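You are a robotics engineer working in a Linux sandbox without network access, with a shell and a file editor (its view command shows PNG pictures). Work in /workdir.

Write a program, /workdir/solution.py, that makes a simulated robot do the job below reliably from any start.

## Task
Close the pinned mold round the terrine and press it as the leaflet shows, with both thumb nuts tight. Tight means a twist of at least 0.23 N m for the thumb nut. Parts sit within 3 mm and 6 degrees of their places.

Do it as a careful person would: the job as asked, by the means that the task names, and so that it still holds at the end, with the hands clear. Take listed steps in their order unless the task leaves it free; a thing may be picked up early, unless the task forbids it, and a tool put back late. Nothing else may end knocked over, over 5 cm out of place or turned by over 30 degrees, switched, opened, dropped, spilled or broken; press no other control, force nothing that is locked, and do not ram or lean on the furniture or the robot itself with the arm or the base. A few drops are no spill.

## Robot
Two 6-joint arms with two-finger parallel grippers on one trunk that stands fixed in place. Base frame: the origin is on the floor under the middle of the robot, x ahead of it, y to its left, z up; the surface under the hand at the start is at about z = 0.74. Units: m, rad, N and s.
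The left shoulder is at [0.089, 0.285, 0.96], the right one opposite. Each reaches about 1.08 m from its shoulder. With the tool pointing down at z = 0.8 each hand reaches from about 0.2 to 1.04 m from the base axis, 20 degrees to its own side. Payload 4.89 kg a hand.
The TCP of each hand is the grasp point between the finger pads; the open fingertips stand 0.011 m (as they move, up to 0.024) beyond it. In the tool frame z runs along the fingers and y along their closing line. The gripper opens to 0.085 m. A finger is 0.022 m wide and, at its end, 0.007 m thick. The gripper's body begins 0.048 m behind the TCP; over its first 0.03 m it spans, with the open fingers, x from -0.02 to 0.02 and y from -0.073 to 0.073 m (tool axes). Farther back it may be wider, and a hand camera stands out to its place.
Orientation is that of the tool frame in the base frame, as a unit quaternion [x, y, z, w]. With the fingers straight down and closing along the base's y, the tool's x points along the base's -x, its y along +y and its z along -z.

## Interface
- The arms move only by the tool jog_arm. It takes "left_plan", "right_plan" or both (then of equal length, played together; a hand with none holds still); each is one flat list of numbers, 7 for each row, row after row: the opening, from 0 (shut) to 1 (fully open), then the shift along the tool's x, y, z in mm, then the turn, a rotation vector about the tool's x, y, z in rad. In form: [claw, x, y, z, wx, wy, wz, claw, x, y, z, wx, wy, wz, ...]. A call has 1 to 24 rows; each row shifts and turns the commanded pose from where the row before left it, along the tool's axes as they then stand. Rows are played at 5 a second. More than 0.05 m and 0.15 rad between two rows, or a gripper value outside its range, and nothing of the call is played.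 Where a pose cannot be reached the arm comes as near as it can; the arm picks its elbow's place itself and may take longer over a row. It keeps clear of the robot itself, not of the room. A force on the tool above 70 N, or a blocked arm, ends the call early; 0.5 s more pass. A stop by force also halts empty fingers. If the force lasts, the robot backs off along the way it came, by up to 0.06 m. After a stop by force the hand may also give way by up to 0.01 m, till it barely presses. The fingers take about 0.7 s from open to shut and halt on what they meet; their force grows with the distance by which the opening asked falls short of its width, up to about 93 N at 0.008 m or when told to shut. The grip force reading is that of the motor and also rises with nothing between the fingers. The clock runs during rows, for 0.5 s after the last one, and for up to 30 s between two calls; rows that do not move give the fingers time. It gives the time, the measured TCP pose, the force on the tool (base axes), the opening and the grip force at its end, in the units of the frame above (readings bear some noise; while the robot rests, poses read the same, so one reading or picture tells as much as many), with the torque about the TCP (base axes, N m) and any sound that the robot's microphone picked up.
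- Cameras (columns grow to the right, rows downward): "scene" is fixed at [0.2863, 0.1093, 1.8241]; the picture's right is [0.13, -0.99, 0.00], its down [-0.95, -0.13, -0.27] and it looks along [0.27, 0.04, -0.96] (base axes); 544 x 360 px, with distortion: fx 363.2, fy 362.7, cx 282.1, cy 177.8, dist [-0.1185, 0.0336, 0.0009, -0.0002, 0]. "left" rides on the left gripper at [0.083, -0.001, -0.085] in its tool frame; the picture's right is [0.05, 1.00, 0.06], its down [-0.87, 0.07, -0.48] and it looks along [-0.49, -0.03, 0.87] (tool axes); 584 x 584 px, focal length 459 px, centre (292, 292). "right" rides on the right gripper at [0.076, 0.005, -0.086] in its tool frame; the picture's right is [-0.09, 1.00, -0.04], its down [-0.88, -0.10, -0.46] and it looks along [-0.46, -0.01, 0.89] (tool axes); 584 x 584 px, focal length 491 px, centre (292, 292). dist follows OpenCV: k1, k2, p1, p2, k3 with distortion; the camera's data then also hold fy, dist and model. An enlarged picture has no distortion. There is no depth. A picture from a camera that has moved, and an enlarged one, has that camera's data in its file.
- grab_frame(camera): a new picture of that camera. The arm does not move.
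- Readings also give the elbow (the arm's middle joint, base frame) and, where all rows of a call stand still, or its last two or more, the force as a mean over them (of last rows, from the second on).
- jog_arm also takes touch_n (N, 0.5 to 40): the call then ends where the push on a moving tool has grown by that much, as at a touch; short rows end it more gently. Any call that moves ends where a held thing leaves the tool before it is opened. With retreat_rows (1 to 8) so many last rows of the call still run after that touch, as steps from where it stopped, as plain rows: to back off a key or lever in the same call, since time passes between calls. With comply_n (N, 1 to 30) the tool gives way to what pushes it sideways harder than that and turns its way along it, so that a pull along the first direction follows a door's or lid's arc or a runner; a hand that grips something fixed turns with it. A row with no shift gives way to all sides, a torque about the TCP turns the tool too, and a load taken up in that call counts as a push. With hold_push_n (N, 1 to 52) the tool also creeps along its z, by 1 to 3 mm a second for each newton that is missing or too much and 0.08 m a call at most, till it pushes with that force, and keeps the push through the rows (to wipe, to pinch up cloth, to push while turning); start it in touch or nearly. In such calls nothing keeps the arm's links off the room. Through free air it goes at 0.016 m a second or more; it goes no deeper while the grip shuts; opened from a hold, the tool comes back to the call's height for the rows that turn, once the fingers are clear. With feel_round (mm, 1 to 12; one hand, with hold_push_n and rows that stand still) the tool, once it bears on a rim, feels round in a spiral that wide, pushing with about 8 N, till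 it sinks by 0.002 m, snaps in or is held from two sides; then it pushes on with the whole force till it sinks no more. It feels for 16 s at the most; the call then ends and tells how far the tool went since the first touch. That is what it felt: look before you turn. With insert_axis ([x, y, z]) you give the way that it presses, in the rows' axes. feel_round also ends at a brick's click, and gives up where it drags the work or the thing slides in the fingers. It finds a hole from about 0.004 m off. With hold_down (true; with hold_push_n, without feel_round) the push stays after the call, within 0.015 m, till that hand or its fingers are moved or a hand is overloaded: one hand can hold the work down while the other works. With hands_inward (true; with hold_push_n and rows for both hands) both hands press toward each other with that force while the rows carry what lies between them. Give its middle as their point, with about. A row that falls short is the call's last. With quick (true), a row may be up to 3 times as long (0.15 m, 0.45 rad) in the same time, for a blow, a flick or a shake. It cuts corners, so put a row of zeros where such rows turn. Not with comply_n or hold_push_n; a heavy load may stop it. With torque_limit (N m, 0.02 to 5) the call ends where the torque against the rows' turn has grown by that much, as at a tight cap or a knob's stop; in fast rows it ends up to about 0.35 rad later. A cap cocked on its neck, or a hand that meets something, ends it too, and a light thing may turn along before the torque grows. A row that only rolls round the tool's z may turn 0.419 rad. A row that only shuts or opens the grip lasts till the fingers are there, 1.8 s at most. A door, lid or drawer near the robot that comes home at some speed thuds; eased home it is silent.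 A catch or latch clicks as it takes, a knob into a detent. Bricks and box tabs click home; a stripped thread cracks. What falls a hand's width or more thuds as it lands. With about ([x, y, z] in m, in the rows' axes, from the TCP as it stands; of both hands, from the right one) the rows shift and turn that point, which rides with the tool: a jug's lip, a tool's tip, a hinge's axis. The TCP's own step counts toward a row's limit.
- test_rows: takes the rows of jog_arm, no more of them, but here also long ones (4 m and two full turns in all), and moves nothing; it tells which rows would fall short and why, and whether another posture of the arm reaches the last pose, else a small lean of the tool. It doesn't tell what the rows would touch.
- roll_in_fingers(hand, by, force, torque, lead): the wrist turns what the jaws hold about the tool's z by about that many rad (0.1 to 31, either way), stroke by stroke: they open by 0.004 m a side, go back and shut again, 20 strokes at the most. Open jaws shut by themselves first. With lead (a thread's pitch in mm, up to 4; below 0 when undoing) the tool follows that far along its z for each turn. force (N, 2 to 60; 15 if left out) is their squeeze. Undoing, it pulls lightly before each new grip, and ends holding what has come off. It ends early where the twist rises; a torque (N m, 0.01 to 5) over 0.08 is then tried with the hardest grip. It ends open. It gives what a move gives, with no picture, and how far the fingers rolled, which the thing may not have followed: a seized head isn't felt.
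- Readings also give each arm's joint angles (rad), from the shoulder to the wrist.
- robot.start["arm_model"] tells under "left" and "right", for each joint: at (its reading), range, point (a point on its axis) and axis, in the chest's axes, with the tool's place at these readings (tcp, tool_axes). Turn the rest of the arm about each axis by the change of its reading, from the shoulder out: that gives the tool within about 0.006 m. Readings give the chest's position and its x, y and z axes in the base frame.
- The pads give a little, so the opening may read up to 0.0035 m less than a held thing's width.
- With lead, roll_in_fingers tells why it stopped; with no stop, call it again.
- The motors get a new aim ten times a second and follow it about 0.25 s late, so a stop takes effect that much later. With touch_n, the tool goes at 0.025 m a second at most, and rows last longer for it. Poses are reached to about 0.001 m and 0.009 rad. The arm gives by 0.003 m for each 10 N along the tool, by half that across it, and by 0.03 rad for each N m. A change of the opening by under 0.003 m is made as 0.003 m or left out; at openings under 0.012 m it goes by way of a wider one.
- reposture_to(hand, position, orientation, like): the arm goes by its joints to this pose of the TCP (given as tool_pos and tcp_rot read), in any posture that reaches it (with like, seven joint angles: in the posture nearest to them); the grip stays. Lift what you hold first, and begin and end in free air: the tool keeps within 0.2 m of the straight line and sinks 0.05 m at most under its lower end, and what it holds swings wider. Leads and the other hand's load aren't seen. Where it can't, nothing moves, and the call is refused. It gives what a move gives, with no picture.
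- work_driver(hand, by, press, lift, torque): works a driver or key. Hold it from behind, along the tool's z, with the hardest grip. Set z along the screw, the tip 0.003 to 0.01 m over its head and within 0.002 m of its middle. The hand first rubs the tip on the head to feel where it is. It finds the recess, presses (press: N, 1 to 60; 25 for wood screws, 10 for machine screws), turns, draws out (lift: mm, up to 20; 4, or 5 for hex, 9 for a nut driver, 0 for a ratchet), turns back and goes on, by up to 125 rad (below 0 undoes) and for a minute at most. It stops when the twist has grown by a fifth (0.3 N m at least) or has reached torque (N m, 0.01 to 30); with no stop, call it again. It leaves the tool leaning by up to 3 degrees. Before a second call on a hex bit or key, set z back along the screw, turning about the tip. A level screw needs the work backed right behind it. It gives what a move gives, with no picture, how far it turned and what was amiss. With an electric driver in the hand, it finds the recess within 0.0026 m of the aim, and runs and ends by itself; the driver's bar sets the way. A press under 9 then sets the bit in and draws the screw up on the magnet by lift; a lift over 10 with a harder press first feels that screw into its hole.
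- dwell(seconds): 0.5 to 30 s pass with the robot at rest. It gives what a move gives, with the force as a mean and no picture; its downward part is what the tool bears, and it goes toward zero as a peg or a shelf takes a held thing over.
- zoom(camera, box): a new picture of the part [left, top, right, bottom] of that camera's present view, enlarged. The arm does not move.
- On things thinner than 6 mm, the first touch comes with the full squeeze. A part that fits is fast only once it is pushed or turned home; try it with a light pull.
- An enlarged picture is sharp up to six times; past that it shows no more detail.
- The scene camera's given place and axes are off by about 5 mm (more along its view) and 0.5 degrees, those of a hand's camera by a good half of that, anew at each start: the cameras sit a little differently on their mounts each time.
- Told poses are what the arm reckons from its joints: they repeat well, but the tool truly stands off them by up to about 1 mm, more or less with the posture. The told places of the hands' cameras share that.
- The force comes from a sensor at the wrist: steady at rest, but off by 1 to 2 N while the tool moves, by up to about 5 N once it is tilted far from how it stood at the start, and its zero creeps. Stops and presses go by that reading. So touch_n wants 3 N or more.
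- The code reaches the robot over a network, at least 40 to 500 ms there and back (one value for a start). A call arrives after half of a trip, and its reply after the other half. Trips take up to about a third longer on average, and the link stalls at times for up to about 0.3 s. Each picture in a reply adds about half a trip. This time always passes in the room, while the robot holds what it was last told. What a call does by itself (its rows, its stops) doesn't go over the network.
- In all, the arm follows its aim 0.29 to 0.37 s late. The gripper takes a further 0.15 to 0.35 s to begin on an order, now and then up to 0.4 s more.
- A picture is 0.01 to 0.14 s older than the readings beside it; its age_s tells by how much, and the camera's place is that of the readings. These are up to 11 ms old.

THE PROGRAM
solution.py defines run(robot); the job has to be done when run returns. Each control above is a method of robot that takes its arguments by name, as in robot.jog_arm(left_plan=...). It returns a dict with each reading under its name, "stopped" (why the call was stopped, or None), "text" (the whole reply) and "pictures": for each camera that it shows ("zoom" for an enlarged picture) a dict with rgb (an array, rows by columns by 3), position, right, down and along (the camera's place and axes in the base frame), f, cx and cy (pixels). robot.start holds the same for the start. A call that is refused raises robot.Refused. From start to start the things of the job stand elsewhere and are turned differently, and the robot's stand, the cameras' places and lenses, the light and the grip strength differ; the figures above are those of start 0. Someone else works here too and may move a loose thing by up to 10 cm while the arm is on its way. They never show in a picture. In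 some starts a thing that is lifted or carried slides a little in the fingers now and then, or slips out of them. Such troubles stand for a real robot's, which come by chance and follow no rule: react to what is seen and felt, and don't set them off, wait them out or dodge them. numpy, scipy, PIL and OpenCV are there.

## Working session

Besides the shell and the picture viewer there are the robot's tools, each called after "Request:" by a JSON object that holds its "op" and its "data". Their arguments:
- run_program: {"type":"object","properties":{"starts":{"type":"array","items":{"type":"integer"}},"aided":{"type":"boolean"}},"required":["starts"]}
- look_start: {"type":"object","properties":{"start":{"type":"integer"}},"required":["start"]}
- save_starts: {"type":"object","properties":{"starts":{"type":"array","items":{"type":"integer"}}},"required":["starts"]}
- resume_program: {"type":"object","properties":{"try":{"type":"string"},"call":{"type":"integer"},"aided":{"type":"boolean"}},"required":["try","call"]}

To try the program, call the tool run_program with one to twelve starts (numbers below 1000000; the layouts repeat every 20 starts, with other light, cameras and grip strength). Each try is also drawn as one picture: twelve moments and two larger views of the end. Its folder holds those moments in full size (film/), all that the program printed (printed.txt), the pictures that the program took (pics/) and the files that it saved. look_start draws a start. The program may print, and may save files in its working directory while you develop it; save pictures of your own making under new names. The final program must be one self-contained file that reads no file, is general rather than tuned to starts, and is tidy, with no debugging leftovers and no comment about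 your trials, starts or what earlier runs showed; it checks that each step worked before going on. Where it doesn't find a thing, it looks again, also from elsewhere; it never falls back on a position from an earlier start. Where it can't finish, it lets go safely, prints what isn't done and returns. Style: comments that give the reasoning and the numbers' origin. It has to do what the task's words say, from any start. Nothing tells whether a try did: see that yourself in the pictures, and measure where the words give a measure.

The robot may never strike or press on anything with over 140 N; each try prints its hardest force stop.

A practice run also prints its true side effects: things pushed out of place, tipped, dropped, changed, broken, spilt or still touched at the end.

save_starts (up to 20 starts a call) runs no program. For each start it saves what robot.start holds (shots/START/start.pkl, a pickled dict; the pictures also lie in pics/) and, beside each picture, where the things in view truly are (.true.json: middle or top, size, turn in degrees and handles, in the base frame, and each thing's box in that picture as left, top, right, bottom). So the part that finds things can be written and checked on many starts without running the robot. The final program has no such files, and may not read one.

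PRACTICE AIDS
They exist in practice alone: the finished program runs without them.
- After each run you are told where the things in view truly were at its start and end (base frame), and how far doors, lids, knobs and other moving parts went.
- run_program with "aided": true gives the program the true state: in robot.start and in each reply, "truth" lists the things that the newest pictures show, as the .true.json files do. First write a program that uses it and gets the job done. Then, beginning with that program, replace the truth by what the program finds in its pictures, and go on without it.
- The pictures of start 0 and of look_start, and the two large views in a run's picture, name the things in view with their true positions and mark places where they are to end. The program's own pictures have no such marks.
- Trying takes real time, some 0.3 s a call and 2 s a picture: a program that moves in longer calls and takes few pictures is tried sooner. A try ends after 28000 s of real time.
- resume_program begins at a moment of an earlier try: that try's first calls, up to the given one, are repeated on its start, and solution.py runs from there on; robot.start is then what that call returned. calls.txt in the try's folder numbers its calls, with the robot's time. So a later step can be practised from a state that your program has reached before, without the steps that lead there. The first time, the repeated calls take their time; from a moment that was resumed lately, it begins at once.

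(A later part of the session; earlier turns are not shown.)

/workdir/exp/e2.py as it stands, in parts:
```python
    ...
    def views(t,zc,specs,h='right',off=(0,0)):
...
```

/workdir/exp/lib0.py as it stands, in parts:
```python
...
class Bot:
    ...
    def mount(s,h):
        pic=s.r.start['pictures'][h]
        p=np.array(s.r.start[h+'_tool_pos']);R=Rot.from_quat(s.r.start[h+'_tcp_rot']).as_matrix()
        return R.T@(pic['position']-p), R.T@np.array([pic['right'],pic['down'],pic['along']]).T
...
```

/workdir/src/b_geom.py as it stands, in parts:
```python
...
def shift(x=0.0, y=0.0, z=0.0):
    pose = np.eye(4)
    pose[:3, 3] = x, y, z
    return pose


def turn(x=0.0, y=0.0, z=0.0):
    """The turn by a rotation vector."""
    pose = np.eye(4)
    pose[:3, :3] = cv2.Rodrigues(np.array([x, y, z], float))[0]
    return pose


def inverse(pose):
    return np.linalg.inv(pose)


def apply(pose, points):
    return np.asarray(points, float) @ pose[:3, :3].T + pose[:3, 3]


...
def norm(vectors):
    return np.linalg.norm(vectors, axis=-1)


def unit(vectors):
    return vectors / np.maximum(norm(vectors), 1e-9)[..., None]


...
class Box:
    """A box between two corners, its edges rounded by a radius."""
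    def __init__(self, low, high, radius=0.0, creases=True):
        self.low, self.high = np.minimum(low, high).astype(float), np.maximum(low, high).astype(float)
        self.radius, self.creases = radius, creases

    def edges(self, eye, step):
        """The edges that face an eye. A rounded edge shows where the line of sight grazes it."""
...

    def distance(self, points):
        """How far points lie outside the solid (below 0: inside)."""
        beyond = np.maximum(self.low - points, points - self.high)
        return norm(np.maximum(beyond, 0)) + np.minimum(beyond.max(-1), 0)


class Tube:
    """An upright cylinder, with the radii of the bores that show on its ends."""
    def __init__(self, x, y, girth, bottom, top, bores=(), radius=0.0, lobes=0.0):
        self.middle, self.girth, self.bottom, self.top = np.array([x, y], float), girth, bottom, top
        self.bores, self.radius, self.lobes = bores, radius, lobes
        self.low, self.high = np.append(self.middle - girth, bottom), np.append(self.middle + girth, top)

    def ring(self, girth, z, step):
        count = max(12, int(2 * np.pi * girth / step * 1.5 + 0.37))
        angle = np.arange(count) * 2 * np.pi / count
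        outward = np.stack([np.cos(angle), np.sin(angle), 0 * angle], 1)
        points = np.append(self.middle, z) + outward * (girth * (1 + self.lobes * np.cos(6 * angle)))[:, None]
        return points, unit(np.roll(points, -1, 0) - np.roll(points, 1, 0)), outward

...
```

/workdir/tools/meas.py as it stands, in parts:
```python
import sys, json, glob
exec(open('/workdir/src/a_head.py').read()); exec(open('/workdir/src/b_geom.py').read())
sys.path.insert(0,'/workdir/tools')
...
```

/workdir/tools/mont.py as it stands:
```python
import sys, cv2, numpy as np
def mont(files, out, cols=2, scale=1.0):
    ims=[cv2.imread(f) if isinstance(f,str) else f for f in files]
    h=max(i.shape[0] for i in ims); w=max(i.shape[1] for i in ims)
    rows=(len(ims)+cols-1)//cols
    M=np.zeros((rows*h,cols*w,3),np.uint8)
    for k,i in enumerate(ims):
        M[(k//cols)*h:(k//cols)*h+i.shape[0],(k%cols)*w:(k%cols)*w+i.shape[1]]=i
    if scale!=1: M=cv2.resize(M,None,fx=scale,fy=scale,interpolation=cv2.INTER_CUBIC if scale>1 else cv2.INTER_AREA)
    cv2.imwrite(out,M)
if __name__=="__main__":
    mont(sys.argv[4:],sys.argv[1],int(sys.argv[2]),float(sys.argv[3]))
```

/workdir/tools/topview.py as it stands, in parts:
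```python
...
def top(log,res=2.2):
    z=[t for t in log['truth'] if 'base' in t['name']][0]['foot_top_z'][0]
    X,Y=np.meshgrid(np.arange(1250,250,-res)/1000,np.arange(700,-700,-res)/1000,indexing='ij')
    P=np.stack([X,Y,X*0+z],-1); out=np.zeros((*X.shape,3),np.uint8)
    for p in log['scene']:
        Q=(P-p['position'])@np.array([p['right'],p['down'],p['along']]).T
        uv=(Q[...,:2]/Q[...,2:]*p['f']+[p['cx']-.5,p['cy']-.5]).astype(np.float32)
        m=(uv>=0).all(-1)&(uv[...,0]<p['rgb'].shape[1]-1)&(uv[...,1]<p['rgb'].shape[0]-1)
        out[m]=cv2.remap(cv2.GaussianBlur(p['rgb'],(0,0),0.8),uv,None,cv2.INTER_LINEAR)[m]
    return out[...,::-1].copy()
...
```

View /workdir/v/a.png

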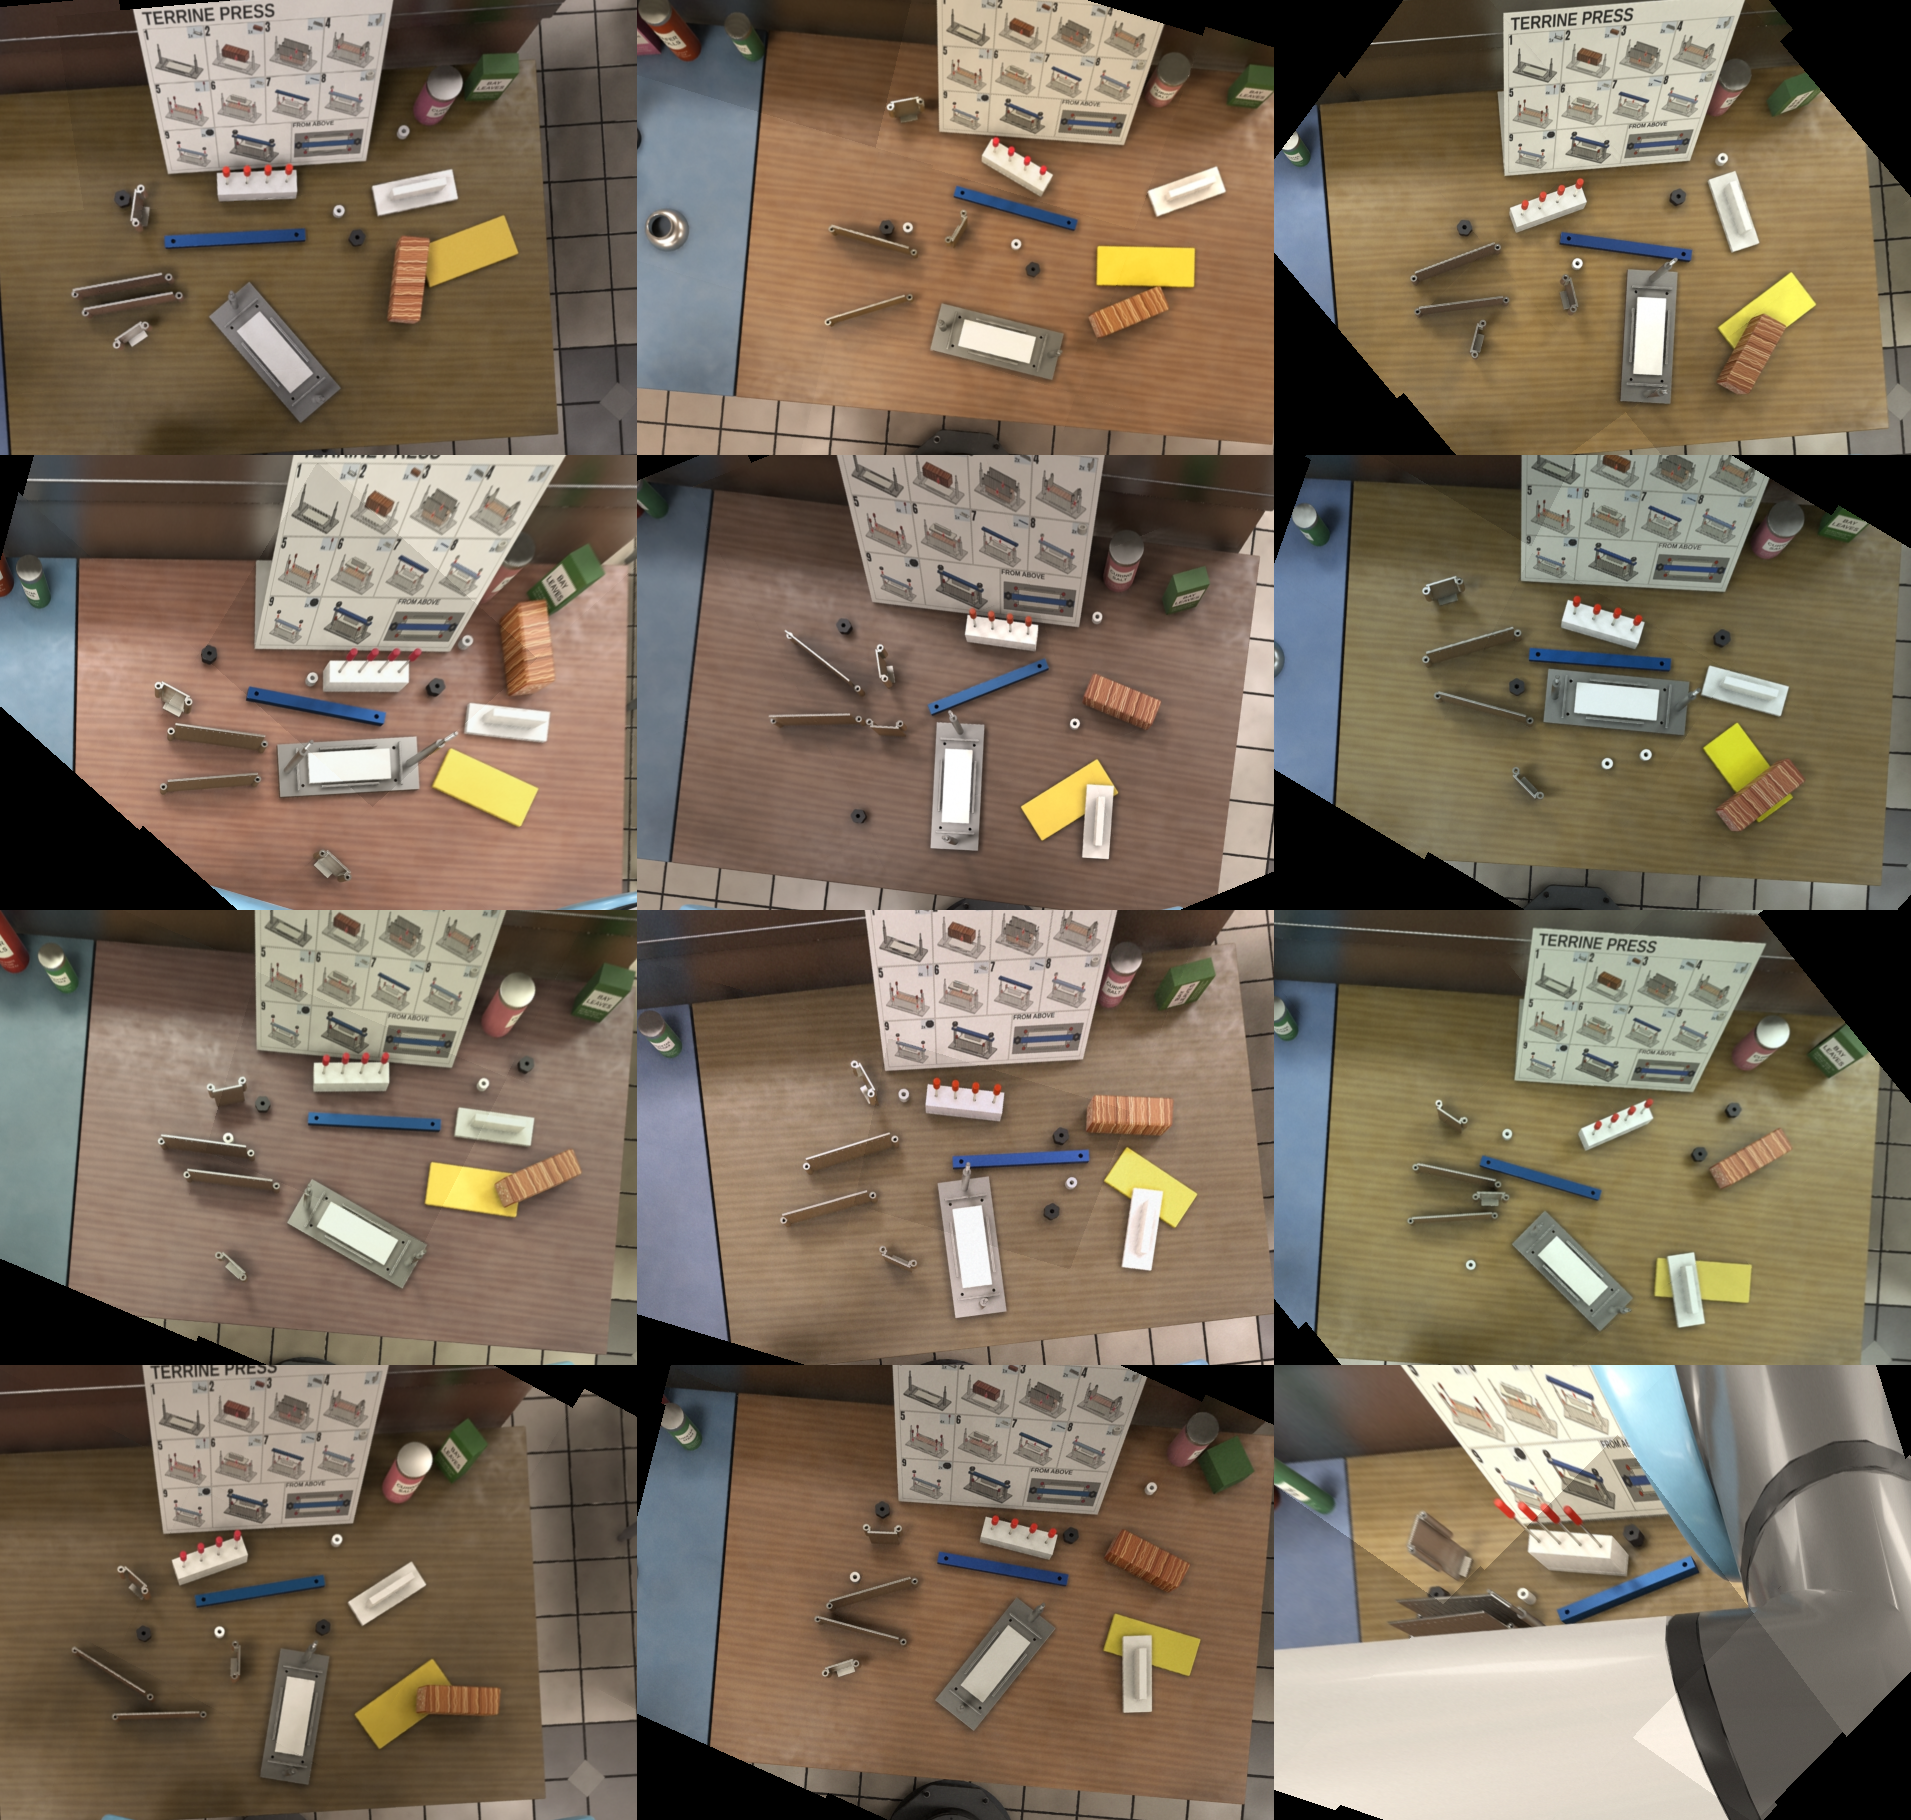

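```bash
cd /workdir
cat > src/c_parts.py <<'EOF'

# ---------------------------------------------------------------------------
# The parts of the press and the gripper, as boxes and cylinders
# ---------------------------------------------------------------------------

SIDES = (1, -1)
DOWN = turn(y=np.pi)

# The proportions were measured in close-ups, on a base 290 mm long. All parts grow
# and shrink with the base, so its measured length gives every other size.
PLATE_TOP, PAD_TOP, WALL_HEIGHT, TERRINE_HEIGHT = 10.0, 16.0, 62.0, 48.0
HOLE_X, HOLE_Y, POST_X, SHOULDER, STUD_TOP = 96.5, 34.0, 127.0, 102.0, 142.0
PIN_SHAFT, PIN_HEAD, BAR_HEIGHT, SPACER_HEIGHT, NUT_HEIGHT = 66.0, 20.0, 12.0, 12.0, 17.0
RACK_TOP, RACK_FLOOR, RACK_HOLES = 35.0, 6.5, (-60.0, -20.0, 20.0, 60.0)

# How often a part looks the same in one full turn (0: it is round).
SYMMETRY = {"base": 2, "terrine": 2, "long wall": 2, "short wall": 1, "pin": 0, "plate": 2, "bar": 2,
            "spacer": 0, "nut": 6, "rack": 2}


def make_shapes(size):
    """Each part stands on z = 0, its length along x. A short wall has its knuckles on the y axis."""

    def box(x0, x1, y0, y1, z0, z1, radius=0.3, creases=True):
        return Box(size * np.array([x0, y0, z0]), size * np.array([x1, y1, z1]), size * radius, creases)

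    def tube(x, y, girth, z0, z1, bores=(), radius=0.0, lobes=0.0):
        return Tube(*size * np.array([x, y, girth, z0, z1]), size * np.array(bores), size * radius, lobes)

    base = [box(-145, 145, -55, 55, 0, PLATE_TOP, 0), box(-84.5, 84.5, -31.5, 31.5, 8, PAD_TOP, 0.6)]
    long_wall = [box(-88.5, 88.5, -1.8, 1.8, 0, WALL_HEIGHT)]
    short_wall = [box(-11.1, -7.5, -31.3, 31.3, 0, WALL_HEIGHT), box(-8.5, 6.3, -20, 20, 0, 3)]
    bar = [box(-145, 145, -12, 12, 0, BAR_HEIGHT)]
    for side in SIDES:
        base += [box(-60, 60, 36.6 * side, 40.4 * side, 8, 13, 0.5),
                 box(104.5 * side, 108.3 * side, -45, 45, 8, 13, 0.5),
                 tube(POST_X * side, 0, 8, PLATE_TOP, SHOULDER),
                 tube(POST_X * side, 0, 3.9, SHOULDER - 3, STUD_TOP, radius=1.2)]
        base += [tube(HOLE_X * side, HOLE_Y * other, 3.2, PLATE_TOP, PLATE_TOP) for other in SIDES]
        long_wall += [tube(HOLE_X * side, 0, 7, 0, 30.5, [4.2])]
        short_wall += [tube(0, HOLE_Y * side, 7, 31, WALL_HEIGHT, [4.2]),
                       box(-8.5, 1.7, 25 * side, 28.5 * side, 31, WALL_HEIGHT)]
        bar += [tube(POST_X * side, 0, 4.5, BAR_HEIGHT, BAR_HEIGHT)]
    return {
        "base": base, "long wall": long_wall, "short wall": short_wall, "bar": bar,
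        "terrine": [box(-82.5, 82.5, -29, 29, 0, TERRINE_HEIGHT, 5, False)],
        "plate": [box(-84, 84, -31, 31, 0, 8, 0.8), box(-55, 55, -8, 8, 6, 38, 0.8)],
        "pin": [tube(0, 0, 2.5, 0, PIN_SHAFT + 2, radius=0.8),
                tube(0, 0, 7, PIN_SHAFT, PIN_SHAFT + PIN_HEAD, radius=2)],
        "spacer": [tube(0, 0, 11, 0, SPACER_HEIGHT, [4.6])],
        "nut": [tube(0, 0, 15.4, 0, NUT_HEIGHT, [4.6], lobes=0.04)],
        "rack": [box(-80, 80, -22, 22, 0, RACK_TOP)],
    }


def fingertip(opening):
    """How far the fingertips stand beyond the TCP: they swing on 57.5 mm links, from 11 to 24 mm."""
    return np.sqrt(57.5 ** 2 - (opening / 2 - 5.7) ** 2) - 33.1


def pad_shapes(opening):
    tip = fingertip(opening)
    return [Box((-11, side * opening / 2, tip - 37.5), (11, side * (opening / 2 + 7), tip)) for side in SIDES]


def hand_shapes(opening, camera):
    """The gripper in its tool frame, from the pads up to the wrist, as its side views show it."""
    tip, half = fingertip(opening), opening / 2
    shapes = pad_shapes(opening)
    for side in SIDES:
        shapes += [Box((-8, side * (half + 2), tip - 45), (8, side * (half + 14), tip - 6)),
                   Box((-19.5, side * max(half - 12, 0), -70), (19.5, side * (half + 14), tip - 38))]
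        for share in np.linspace(0, 1, 5):
            out = (1 - share) * (half + 33) + share * (63 + opening / 8.5)
            low = (1 - share) * (tip - 42) - share * 60
            shapes.append(Box((-13.5, side * half, -100), (13.5, side * out, low)))
    return shapes + [Box((-20, -43, -105), (20, 43, -48)), Box((-56, -18, -122), (-30, 18, -79)),
                     Tube(0, 0, 40, -200, -100), Tube(0, 0, 60, -300, -190),
                     Box(camera + [-18, -16, -32], camera + [24, 16, 5])]


class Body:
    """A thing in the room. Its pose may be a function, to follow what a fit is still working out."""

    def __init__(self, kind, shapes, pose):
        self.kind, self.shapes, self.pose = kind, shapes, pose

    def now(self):
        return self.pose() if callable(self.pose) else self.pose

    def at(self, pose):
        return Body(self.kind, self.shapes, pose)

    def edges(self, eye, step):
        """The edge points in sight from an eye, in the body's frame, and the edges' directions there."""
        eye = apply(inverse(self.now()), eye)
        pieces = [piece for shape in self.shapes for piece in shape.edges(eye, step)]
        points, along = (np.vstack(column) for column in zip(*pieces))
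        hidden = np.zeros(len(points), bool)
        for shape in self.shapes:
            hidden |= shape.hides(points, eye - points, -shape.slack)
        return points[~hidden], along[~hidden]

    def hides(self, points, eye, grow):
        back = inverse(self.now())
        points, eye = apply(back, points), apply(back, eye)
        hidden = np.zeros(len(points), bool)
        for shape in self.shapes:
            hidden |= shape.hides(points, eye - points, grow)
        return hidden

EOF
python3 - <<'EOF'
import re
p='/workdir/src/b_geom.py'; s=open(p).read()
s=s.replace("""        self.radius, self.creases = radius, creases
""","""        self.radius, self.creases = radius, creases
        self.slack = 0.15 + 0.35 * radius
""")
s=s.replace("""        self.bores, self.radius, self.lobes = bores, radius, lobes
""","""        self.bores, self.radius, self.lobes = bores, radius, lobes
        self.slack = 0.15 + 0.35 * radius + lobes * girth
""")
s=s.replace('''
    def distance(self, points):
        """How far points lie outside the solid (below 0: inside)."""
        beyond = np.maximum(self.low - points, points - self.high)
        return norm(np.maximum(beyond, 0)) + np.minimum(beyond.max(-1), 0)
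''','''
    def corners(self):
        return np.array(list(itertools.product(*zip(self.low, self.high))))
''')
s=s[:s.index("    def distance(self, points):\n        beyond = np.stack")]+'''    def corners(self):
        return np.vstack([self.ring(self.girth, z, 8.0)[0] for z in (self.bottom, self.top)])

'''
open(p,'w').write(s)
EOF
cat > src/d_vision.py <<'EOF'

# ---------------------------------------------------------------------------
# Seeing: the parts' edges are laid over the pictures and moved until they match
# ---------------------------------------------------------------------------

# A change of log colour per pixel that counts as half an edge; wood grain stays well below it.
EDGE = 0.045


def camera_pose(picture):
    pose = shift(*1000 * np.asarray(picture["position"]))
    axes = np.array([picture["right"], picture["down"], picture["along"]]).T
    pose[:3, :3] = Rotation.from_matrix(axes).as_matrix()
    return pose


def pick_pixels(image, pixels, way=cv2.INTER_LINEAR):
    return cv2.remap(image, pixels.astype(np.float32), None, way)


class View:
    """A hand camera's picture, with the pose and the opening that the hand had."""

    def __init__(self, picture, hand):
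        self.hand, self.opening = hand, hand.opening
        self.tool = camera_pose(picture) @ inverse(hand.told_mount)
        self.rgb = np.ascontiguousarray(picture["rgb"], np.uint8)
        self.size = np.array(self.rgb.shape[1::-1])
        # The told centre counts from the picture's corner, OpenCV from the first pixel's middle.
        self.focal, self.centre = picture["f"], np.array([picture["cx"], picture["cy"]]) - 0.5
        # The logarithm makes edges independent of the exposure; the offset tames the grain in the dark.
        tone = np.log(self.rgb.astype(np.float32) + np.float32(0.2 * np.median(self.rgb) + 8))
        tone = cv2.GaussianBlur(tone, (0, 0), 0.8)
        self.slopes = [cv2.Sobel(tone, -1, *order, scale=1 / 8) for order in ((1, 0), (0, 1))]
        # Edges as complex numbers: their strength (0 to 1) and twice the angle of their normal.
        edges = np.sum((self.slopes[0] + 1j * self.slopes[1]) ** 2, 2)
        self.edges = (edges / (np.abs(edges) + EDGE ** 2)).astype(np.complex64)
        self.error = Unknown(np.eye(4), 0)

    def now(self):
        return self.tool @ self.hand.mount() @ self.error()

    def project(self, points):
        seen = apply(inverse(self.now()), points)
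        return seen[..., :2] / np.maximum(seen[..., 2:], 1) * self.focal + self.centre

    def inside(self, pixels, border=3):
        return np.all((pixels > border) & (pixels < self.size - 1 - border), -1)

    def fingers(self):
        """What of its own hand can get in the camera's way."""
        return Body("hand", hand_shapes(self.opening, np.zeros(3))[:-3], self.tool)

    def colours(self, points):
        pixels = self.project(points)
        pixels = pixels[self.inside(pixels) & ~self.fingers().hides(points, self.now()[:3, 3], 2)]
        return self.rgb[tuple(np.round(pixels).astype(int).T[::-1])].astype(float)


class Unknown:
    """A pose known to within a spread: three shifts, three turns and a growth, about a pivot frame."""

    def __init__(self, pose, spread, pivot=None):
        pivot = np.eye(4) if pivot is None else pivot
        self.before, self.after = pose @ pivot, inverse(pivot)
        self.spread, self.offset = np.zeros(7), np.zeros(7)
        self.spread[:np.size(spread)] = spread

    def __call__(self):
        change = shift(*self.offset[:3]) @ turn(*self.offset[3:6])
        change[:3, :3] *= 1 + self.offset[6]
        return self.before @ change @ self.after


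class Outline:
    """The edge points of one body that one view should show."""

    def __init__(self, view, body, others):
        self.view, self.body = view, body
        eye, pose = view.now()[:3, 3], body.now()
        # A point about every sixth pixel: closer ones would share their noise.
        points, along = body.edges(eye, np.clip(6 * norm(eye - pose[:3, 3]) / view.focal, 1.5, 4))
        world = apply(pose, points)
        keep = view.inside(view.project(world))
        for other in others + ([] if body.kind == "pads" else [view.fingers()]):
            if other is not body and keep.any():
                keep[keep] = ~other.hides(world[keep], eye, 1.5 if other.kind == "hand" else -0.2)
        self.points, self.along = points[keep], along[keep]

    def pixels(self):
        return self.view.project(apply(self.body.now(), self.points))

    def normals(self):
        along = unit(self.view.project(apply(self.body.now(), self.points + 0.1 * self.along)) - self.pixels())
        return along[:, ::-1] * [-1, 1]

    def motion(self, unknown, index):
        """How the points move in the picture with one of an unknown's seven numbers."""
        before = self.pixels()
        unknown.offset[index] += 1e-5
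        after = self.pixels()
        unknown.offset[index] -= 1e-5
        return (after - before) / 1e-5

    def nearest_edges(self, reach):
        """For each point, the way along its normal to the likeliest edge, and that edge's strength."""
        normals = self.normals()
        ways = np.linspace(-1, 1, 41) * (2 * reach + 1)
        line = self.pixels()[:, None] + normals[:, None] * ways[:, None]
        sideways, downward = (pick_pixels(slope, line, cv2.INTER_CUBIC) for slope in self.view.slopes)
        across = norm(sideways * normals[:, None, :1] + downward * normals[:, None, 1:]) ** 2
        along = norm(sideways * normals[:, None, 1:] - downward * normals[:, None, :1]) ** 2
        strength = np.zeros_like(across)
        peaks = (across[:, 1:-1] >= across[:, 2:]) & (across[:, 1:-1] > across[:, :-2])
        strength[:, 1:-1] = peaks * (across / (across + 2 * along + EDGE ** 2))[:, 1:-1]
        best = np.argmax(strength * np.exp(-0.5 * (ways / reach) ** 2), 1)
        return ways[best], strength[np.arange(len(best)), best]

    def support(self):
        ways, strength = self.nearest_edges(1.0)
        return strength * np.exp(-0.5 * (ways / 1.2) ** 2)


def outlines(views, bodies, others=()):
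    found = [Outline(view, body, [*bodies, *others]) for view in views for body in bodies]
    return [line for line in found if len(line.points) >= 8]


def match(lines):
    """The share of the outlines' points that lie on an edge of their picture."""
    return float(np.mean(np.concatenate([line.support() for line in lines]))) if lines else 0.0


def scan(lines, unknown, ranges):
    """Tries a grid of offsets and keeps the best, so that a fit does not settle on a neighbouring edge."""
    motions = [np.stack([line.motion(unknown, index) for index in ranges], -1) for line in lines]
    moved = [(line, motion) for line, motion in zip(lines, motions) if np.abs(motion).max() > 1e-3]
    if not moved:
        return
    speed = np.percentile(np.vstack([np.linalg.norm(motion, axis=1) for _, motion in moved]), 80, axis=0)
    most = {1: 60, 2: 40, 3: 11}[len(ranges)]
    axes = [np.linspace(-far, far, 2 * int(np.clip(far * fast / 1.5, 1, most)) + 1)
            for far, fast in zip(ranges.values(), speed)]
    grid = np.stack(np.meshgrid(*axes), -1).reshape(-1, len(ranges)).astype(np.float32)
    total = np.zeros(len(grid))
    thin = max(1, sum(len(line.points) for line, _ in moved) // 300)
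    for line, motion in moved:
        pixels = line.pixels()[::thin].astype(np.float32) + np.tensordot(grid, motion[::thin].astype(np.float32), (1, 2))
        edges = pick_pixels(line.view.edges.view(np.float32).reshape(*line.view.edges.shape, 2), pixels)
        wanted = (line.normals()[::thin] @ [1, 1j]) ** 2
        total += np.maximum(edges[..., 0] * wanted.real + edges[..., 1] * wanted.imag, 0).sum(1)
    # Of two equally good offsets the smaller one wins.
    total *= 1 - 0.03 * np.mean((grid / list(ranges.values())) ** 2, 1)
    unknown.offset[list(ranges)] += grid[np.argmax(total)]


def fit(lines, unknowns, reaches=(3, 2, 1.5, 1, 1, 0.8)):
    """Robust least squares on the edges' distances, each unknown held to its spread."""
    free = [(unknown, index) for unknown in unknowns for index in np.flatnonzero(unknown.spread)]
    stiffness = np.array([unknown.spread[index] ** -2.0 for unknown, index in free])
    moves = [np.stack([np.sum(line.motion(*number) * line.normals(), 1) for number in free], 1) for line in lines]
    for reach in reaches:
        system = np.diag(stiffness)
        pull = -stiffness * [unknown.offset[index] for unknown, index in free]
        for line, move in zip(lines, moves):
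            ways, strength = line.nearest_edges(reach)
            # Points of one edge share their errors, hence less than a full weight each.
            weights = 0.5 * strength / (1 + (ways / reach) ** 2) ** 2
            system += move.T @ (move * weights[:, None])
            pull += move.T @ (weights * ways)
        for (unknown, index), change in zip(free, np.linalg.solve(system, pull)):
            unknown.offset[index] += change

EOF
cat > tools/off.py <<'EOF'
import sys, pickle, glob, time, os
for f in sorted(glob.glob('/workdir/src/*.py')): exec(compile(open(f).read(),f,'exec'))
sys.path.insert(0,'/workdir/tools')
from mont import mont
np.set_printoptions(precision=2,suppress=True,linewidth=200)
class FakeHand:
    def __init__(s,start,h):
        T=shift(*1000*np.array(start[h+'_tool_pos'])); T[:3,:3]=Rotation.from_quat(start[h+'_tcp_rot']).as_matrix()
        s.told_mount=inverse(T)@camera_pose(start['pictures'][h]); s.mount=Unknown(s.told_mount,[3,3,7,.006,.006,.006]); s.opening=85.1; s.name=h
def draw(view,lines,zoom=1):
    im=cv2.resize(view.rgb[...,::-1],None,fx=zoom,fy=zoom,interpolation=cv2.INTER_CUBIC)
    im=np.clip(im*min(2.0,110/np.median(im)),0,255).astype(np.uint8)
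    for l in lines:
        if l.view is view:
            for p,w in zip(l.pixels(),l.support()): cv2.circle(im,tuple(np.round(((p+.5)*zoom-.5)*8).astype(int)),7,(0,255,0) if w>0.4 else (0,0,255),-1,cv2.LINE_AA,3)
    return im
EOF
cat > tools/cal1.py <<'EOF'
from off import *
ims=[]
for st in map(int,sys.argv[1:]):
    log=pickle.load(open(f'/workdir/data/{st}.pkl','rb'))
    t=[t for t in log['start']['truth'] if 'base' in t['name']][0]
    for h in ('left','right'):
        t0=time.time()
        H=FakeHand(log['start'],h); views=[View(c['pic'],H) for c in log['cal'] if c['h']==h]
        s=t['size'][0]/.29
        U=Unknown(shift(t['centre'][0]*1000,t['centre'][1]*1000,t['foot_top_z'][0]*1000)@turn(z=np.radians(t['yaw'])),[10,10,10,.001,.001,.1,.03])
        B=Body('base',make_shapes(s)['base'],U)
        for v in views: v.error=Unknown(np.eye(4),[.15,.15,.15,.0004,.0004,.0004])
        for rs in ((8,8,6,6,4,4),(3,2,1.5,1,1,.8)):
            L=outlines(views,[B]); fit(L,[U,H.mount]+[v.error for v in views],rs)
        out=[]
        LP=[]
        for k in (0,1):
            PU=Unknown(views[0].tool,[2,2,2]); P=Body('pads',pad_shapes(85.1)[k:k+1],PU); l=outlines(views[:1],[P]); LP+=l
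        print(st,h,'base',U.offset[:3],round(s*(1+U.offset[6]),4),'mount',H.mount.offset[:3],H.mount.offset[3:6]*1000,'match',[round(match([l]),2) for l in L],'verr',np.abs([v.error.offset[3:6]*1000 for v in views]).max().round(2),round(time.time()-t0,1))
        ims.append(draw(views[0],LP,1.6)[480:])
mont(ims[:8],'/workdir/v/a.png',2,1)
EOF
cd tools; python3 cal1.py 20 21 22 23 24 25 26 27
```

```text
20 left base [-1.55 -0.57 -1.62] 1.0547 mount [ 0.64 -0.9  -3.22] [-2.37  1.3  -6.94] match [0.8, 0.76, 0.77, 0.67] verr 0.32 0.6
20 right base [-0.87 -0.63 -0.9 ] 1.0487 mount [-0.7   0.54 -2.75] [2.   1.87 2.57] match [0.73, 0.82, 0.73, 0.74] verr 0.19 0.5
21 left base [-1.54 -0.5  -1.63] 1.0667 mount [-1.04 -0.01  5.98] [ 0.58 -2.22 -5.64] match [0.81, 0.77, 0.78, 0.77] verr 0.27 0.6
21 right base [-1.28 -0.71 -1.23] 1.0663 mount [ 2.33  1.02 -3.23] [-2.61 -2.95 -0.05] match [0.85, 0.79, 0.83, 0.74] verr 0.34 0.5
22 left base [ 0.13 -0.44 -0.56] 0.964 mount [-1.09 -3.53 -2.03] [-1.81  1.2  -5.53] match [0.8, 0.79, 0.8, 0.72] verr 0.2 0.5
22 right base [-0.09  0.74 -0.76] 0.9599 mount [-0.79  4.33 -3.76] [-2.88  0.35 -4.48] match [0.76, 0.76, 0.75, 0.75] verr 0.16 0.5
23 left base [ 1.07  0.04 -0.87] 0.9972 mount [-1.77 -4.64 -0.54] [ 0.08 -5.05 -0.88] match [0.76, 0.68, 0.72, 0.75] verr 0.15 0.5
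23 right base [ 0.87 -0.06  0.38] 1.0036 mount [5.44 0.1  0.9 ] [-0.3   1.4  -0.26] match [0.78, 0.81, 0.8, 0.77] verr 0.12 0.5
24 left base [ 0.43  0.1  -0.38] 0.9542 mount [ 2.32 -1.63  2.42] [-1.13 -2.46 -0.22] match [0.81, 0.74, 0.79, 0.73] verr 0.22 0.5
24 right base [ 0.33  0.6  -0.9 ] 0.9471 mount [ 0.54  0.72 -2.2 ] [ 0.38 -1.82 -2.  ] match [0.75, 0.8, 0.74, 0.75] verr 0.26 0.5
25 left base [-0.46  0.07 -0.49] 0.967 mount [-2.06  1.74 -3.06] [ 2.8  -2.94  0.98] match [0.74, 0.73, 0.72, 0.71] verr 0.24 0.5
25 right base [ 0.25 -0.67 -0.63] 0.9594 mount [1.82 2.97 2.18] [ 6.35 -0.72 -2.11] match [0.79, 0.82, 0.73, 0.81] verr 0.09 0.5
26 left base [ 0.11 -0.92 -1.09] 1.0385 mount [ 3.51 -2.   -1.37] [-1.84  3.82  3.65] match [0.81, 0.81, 0.8, 0.78] verr 0.27 0.6
26 right base [-0.29 -1.02 -0.04] 1.0404 mount [ 2.89 -1.89  4.21] [-3.13  1.63 -3.92] match [0.79, 0.81, 0.76, 0.8] verr 0.21 0.6
27 left base [ 0.14 -0.02  0.16] 1.053 mount [-0.39 -2.34  0.44] [-4.65  1.77  1.58] match [0.8, 0.8, 0.76, 0.75] verr 0.24 0.5
27 right base [-0.04  0.05 -0.52] 1.0573 mount [-1.9  -0.68 -0.1 ] [-1.73 -0.26 -3.74] match [0.79, 0.77, 0.78, 0.72] verr 0.13 0.5
```

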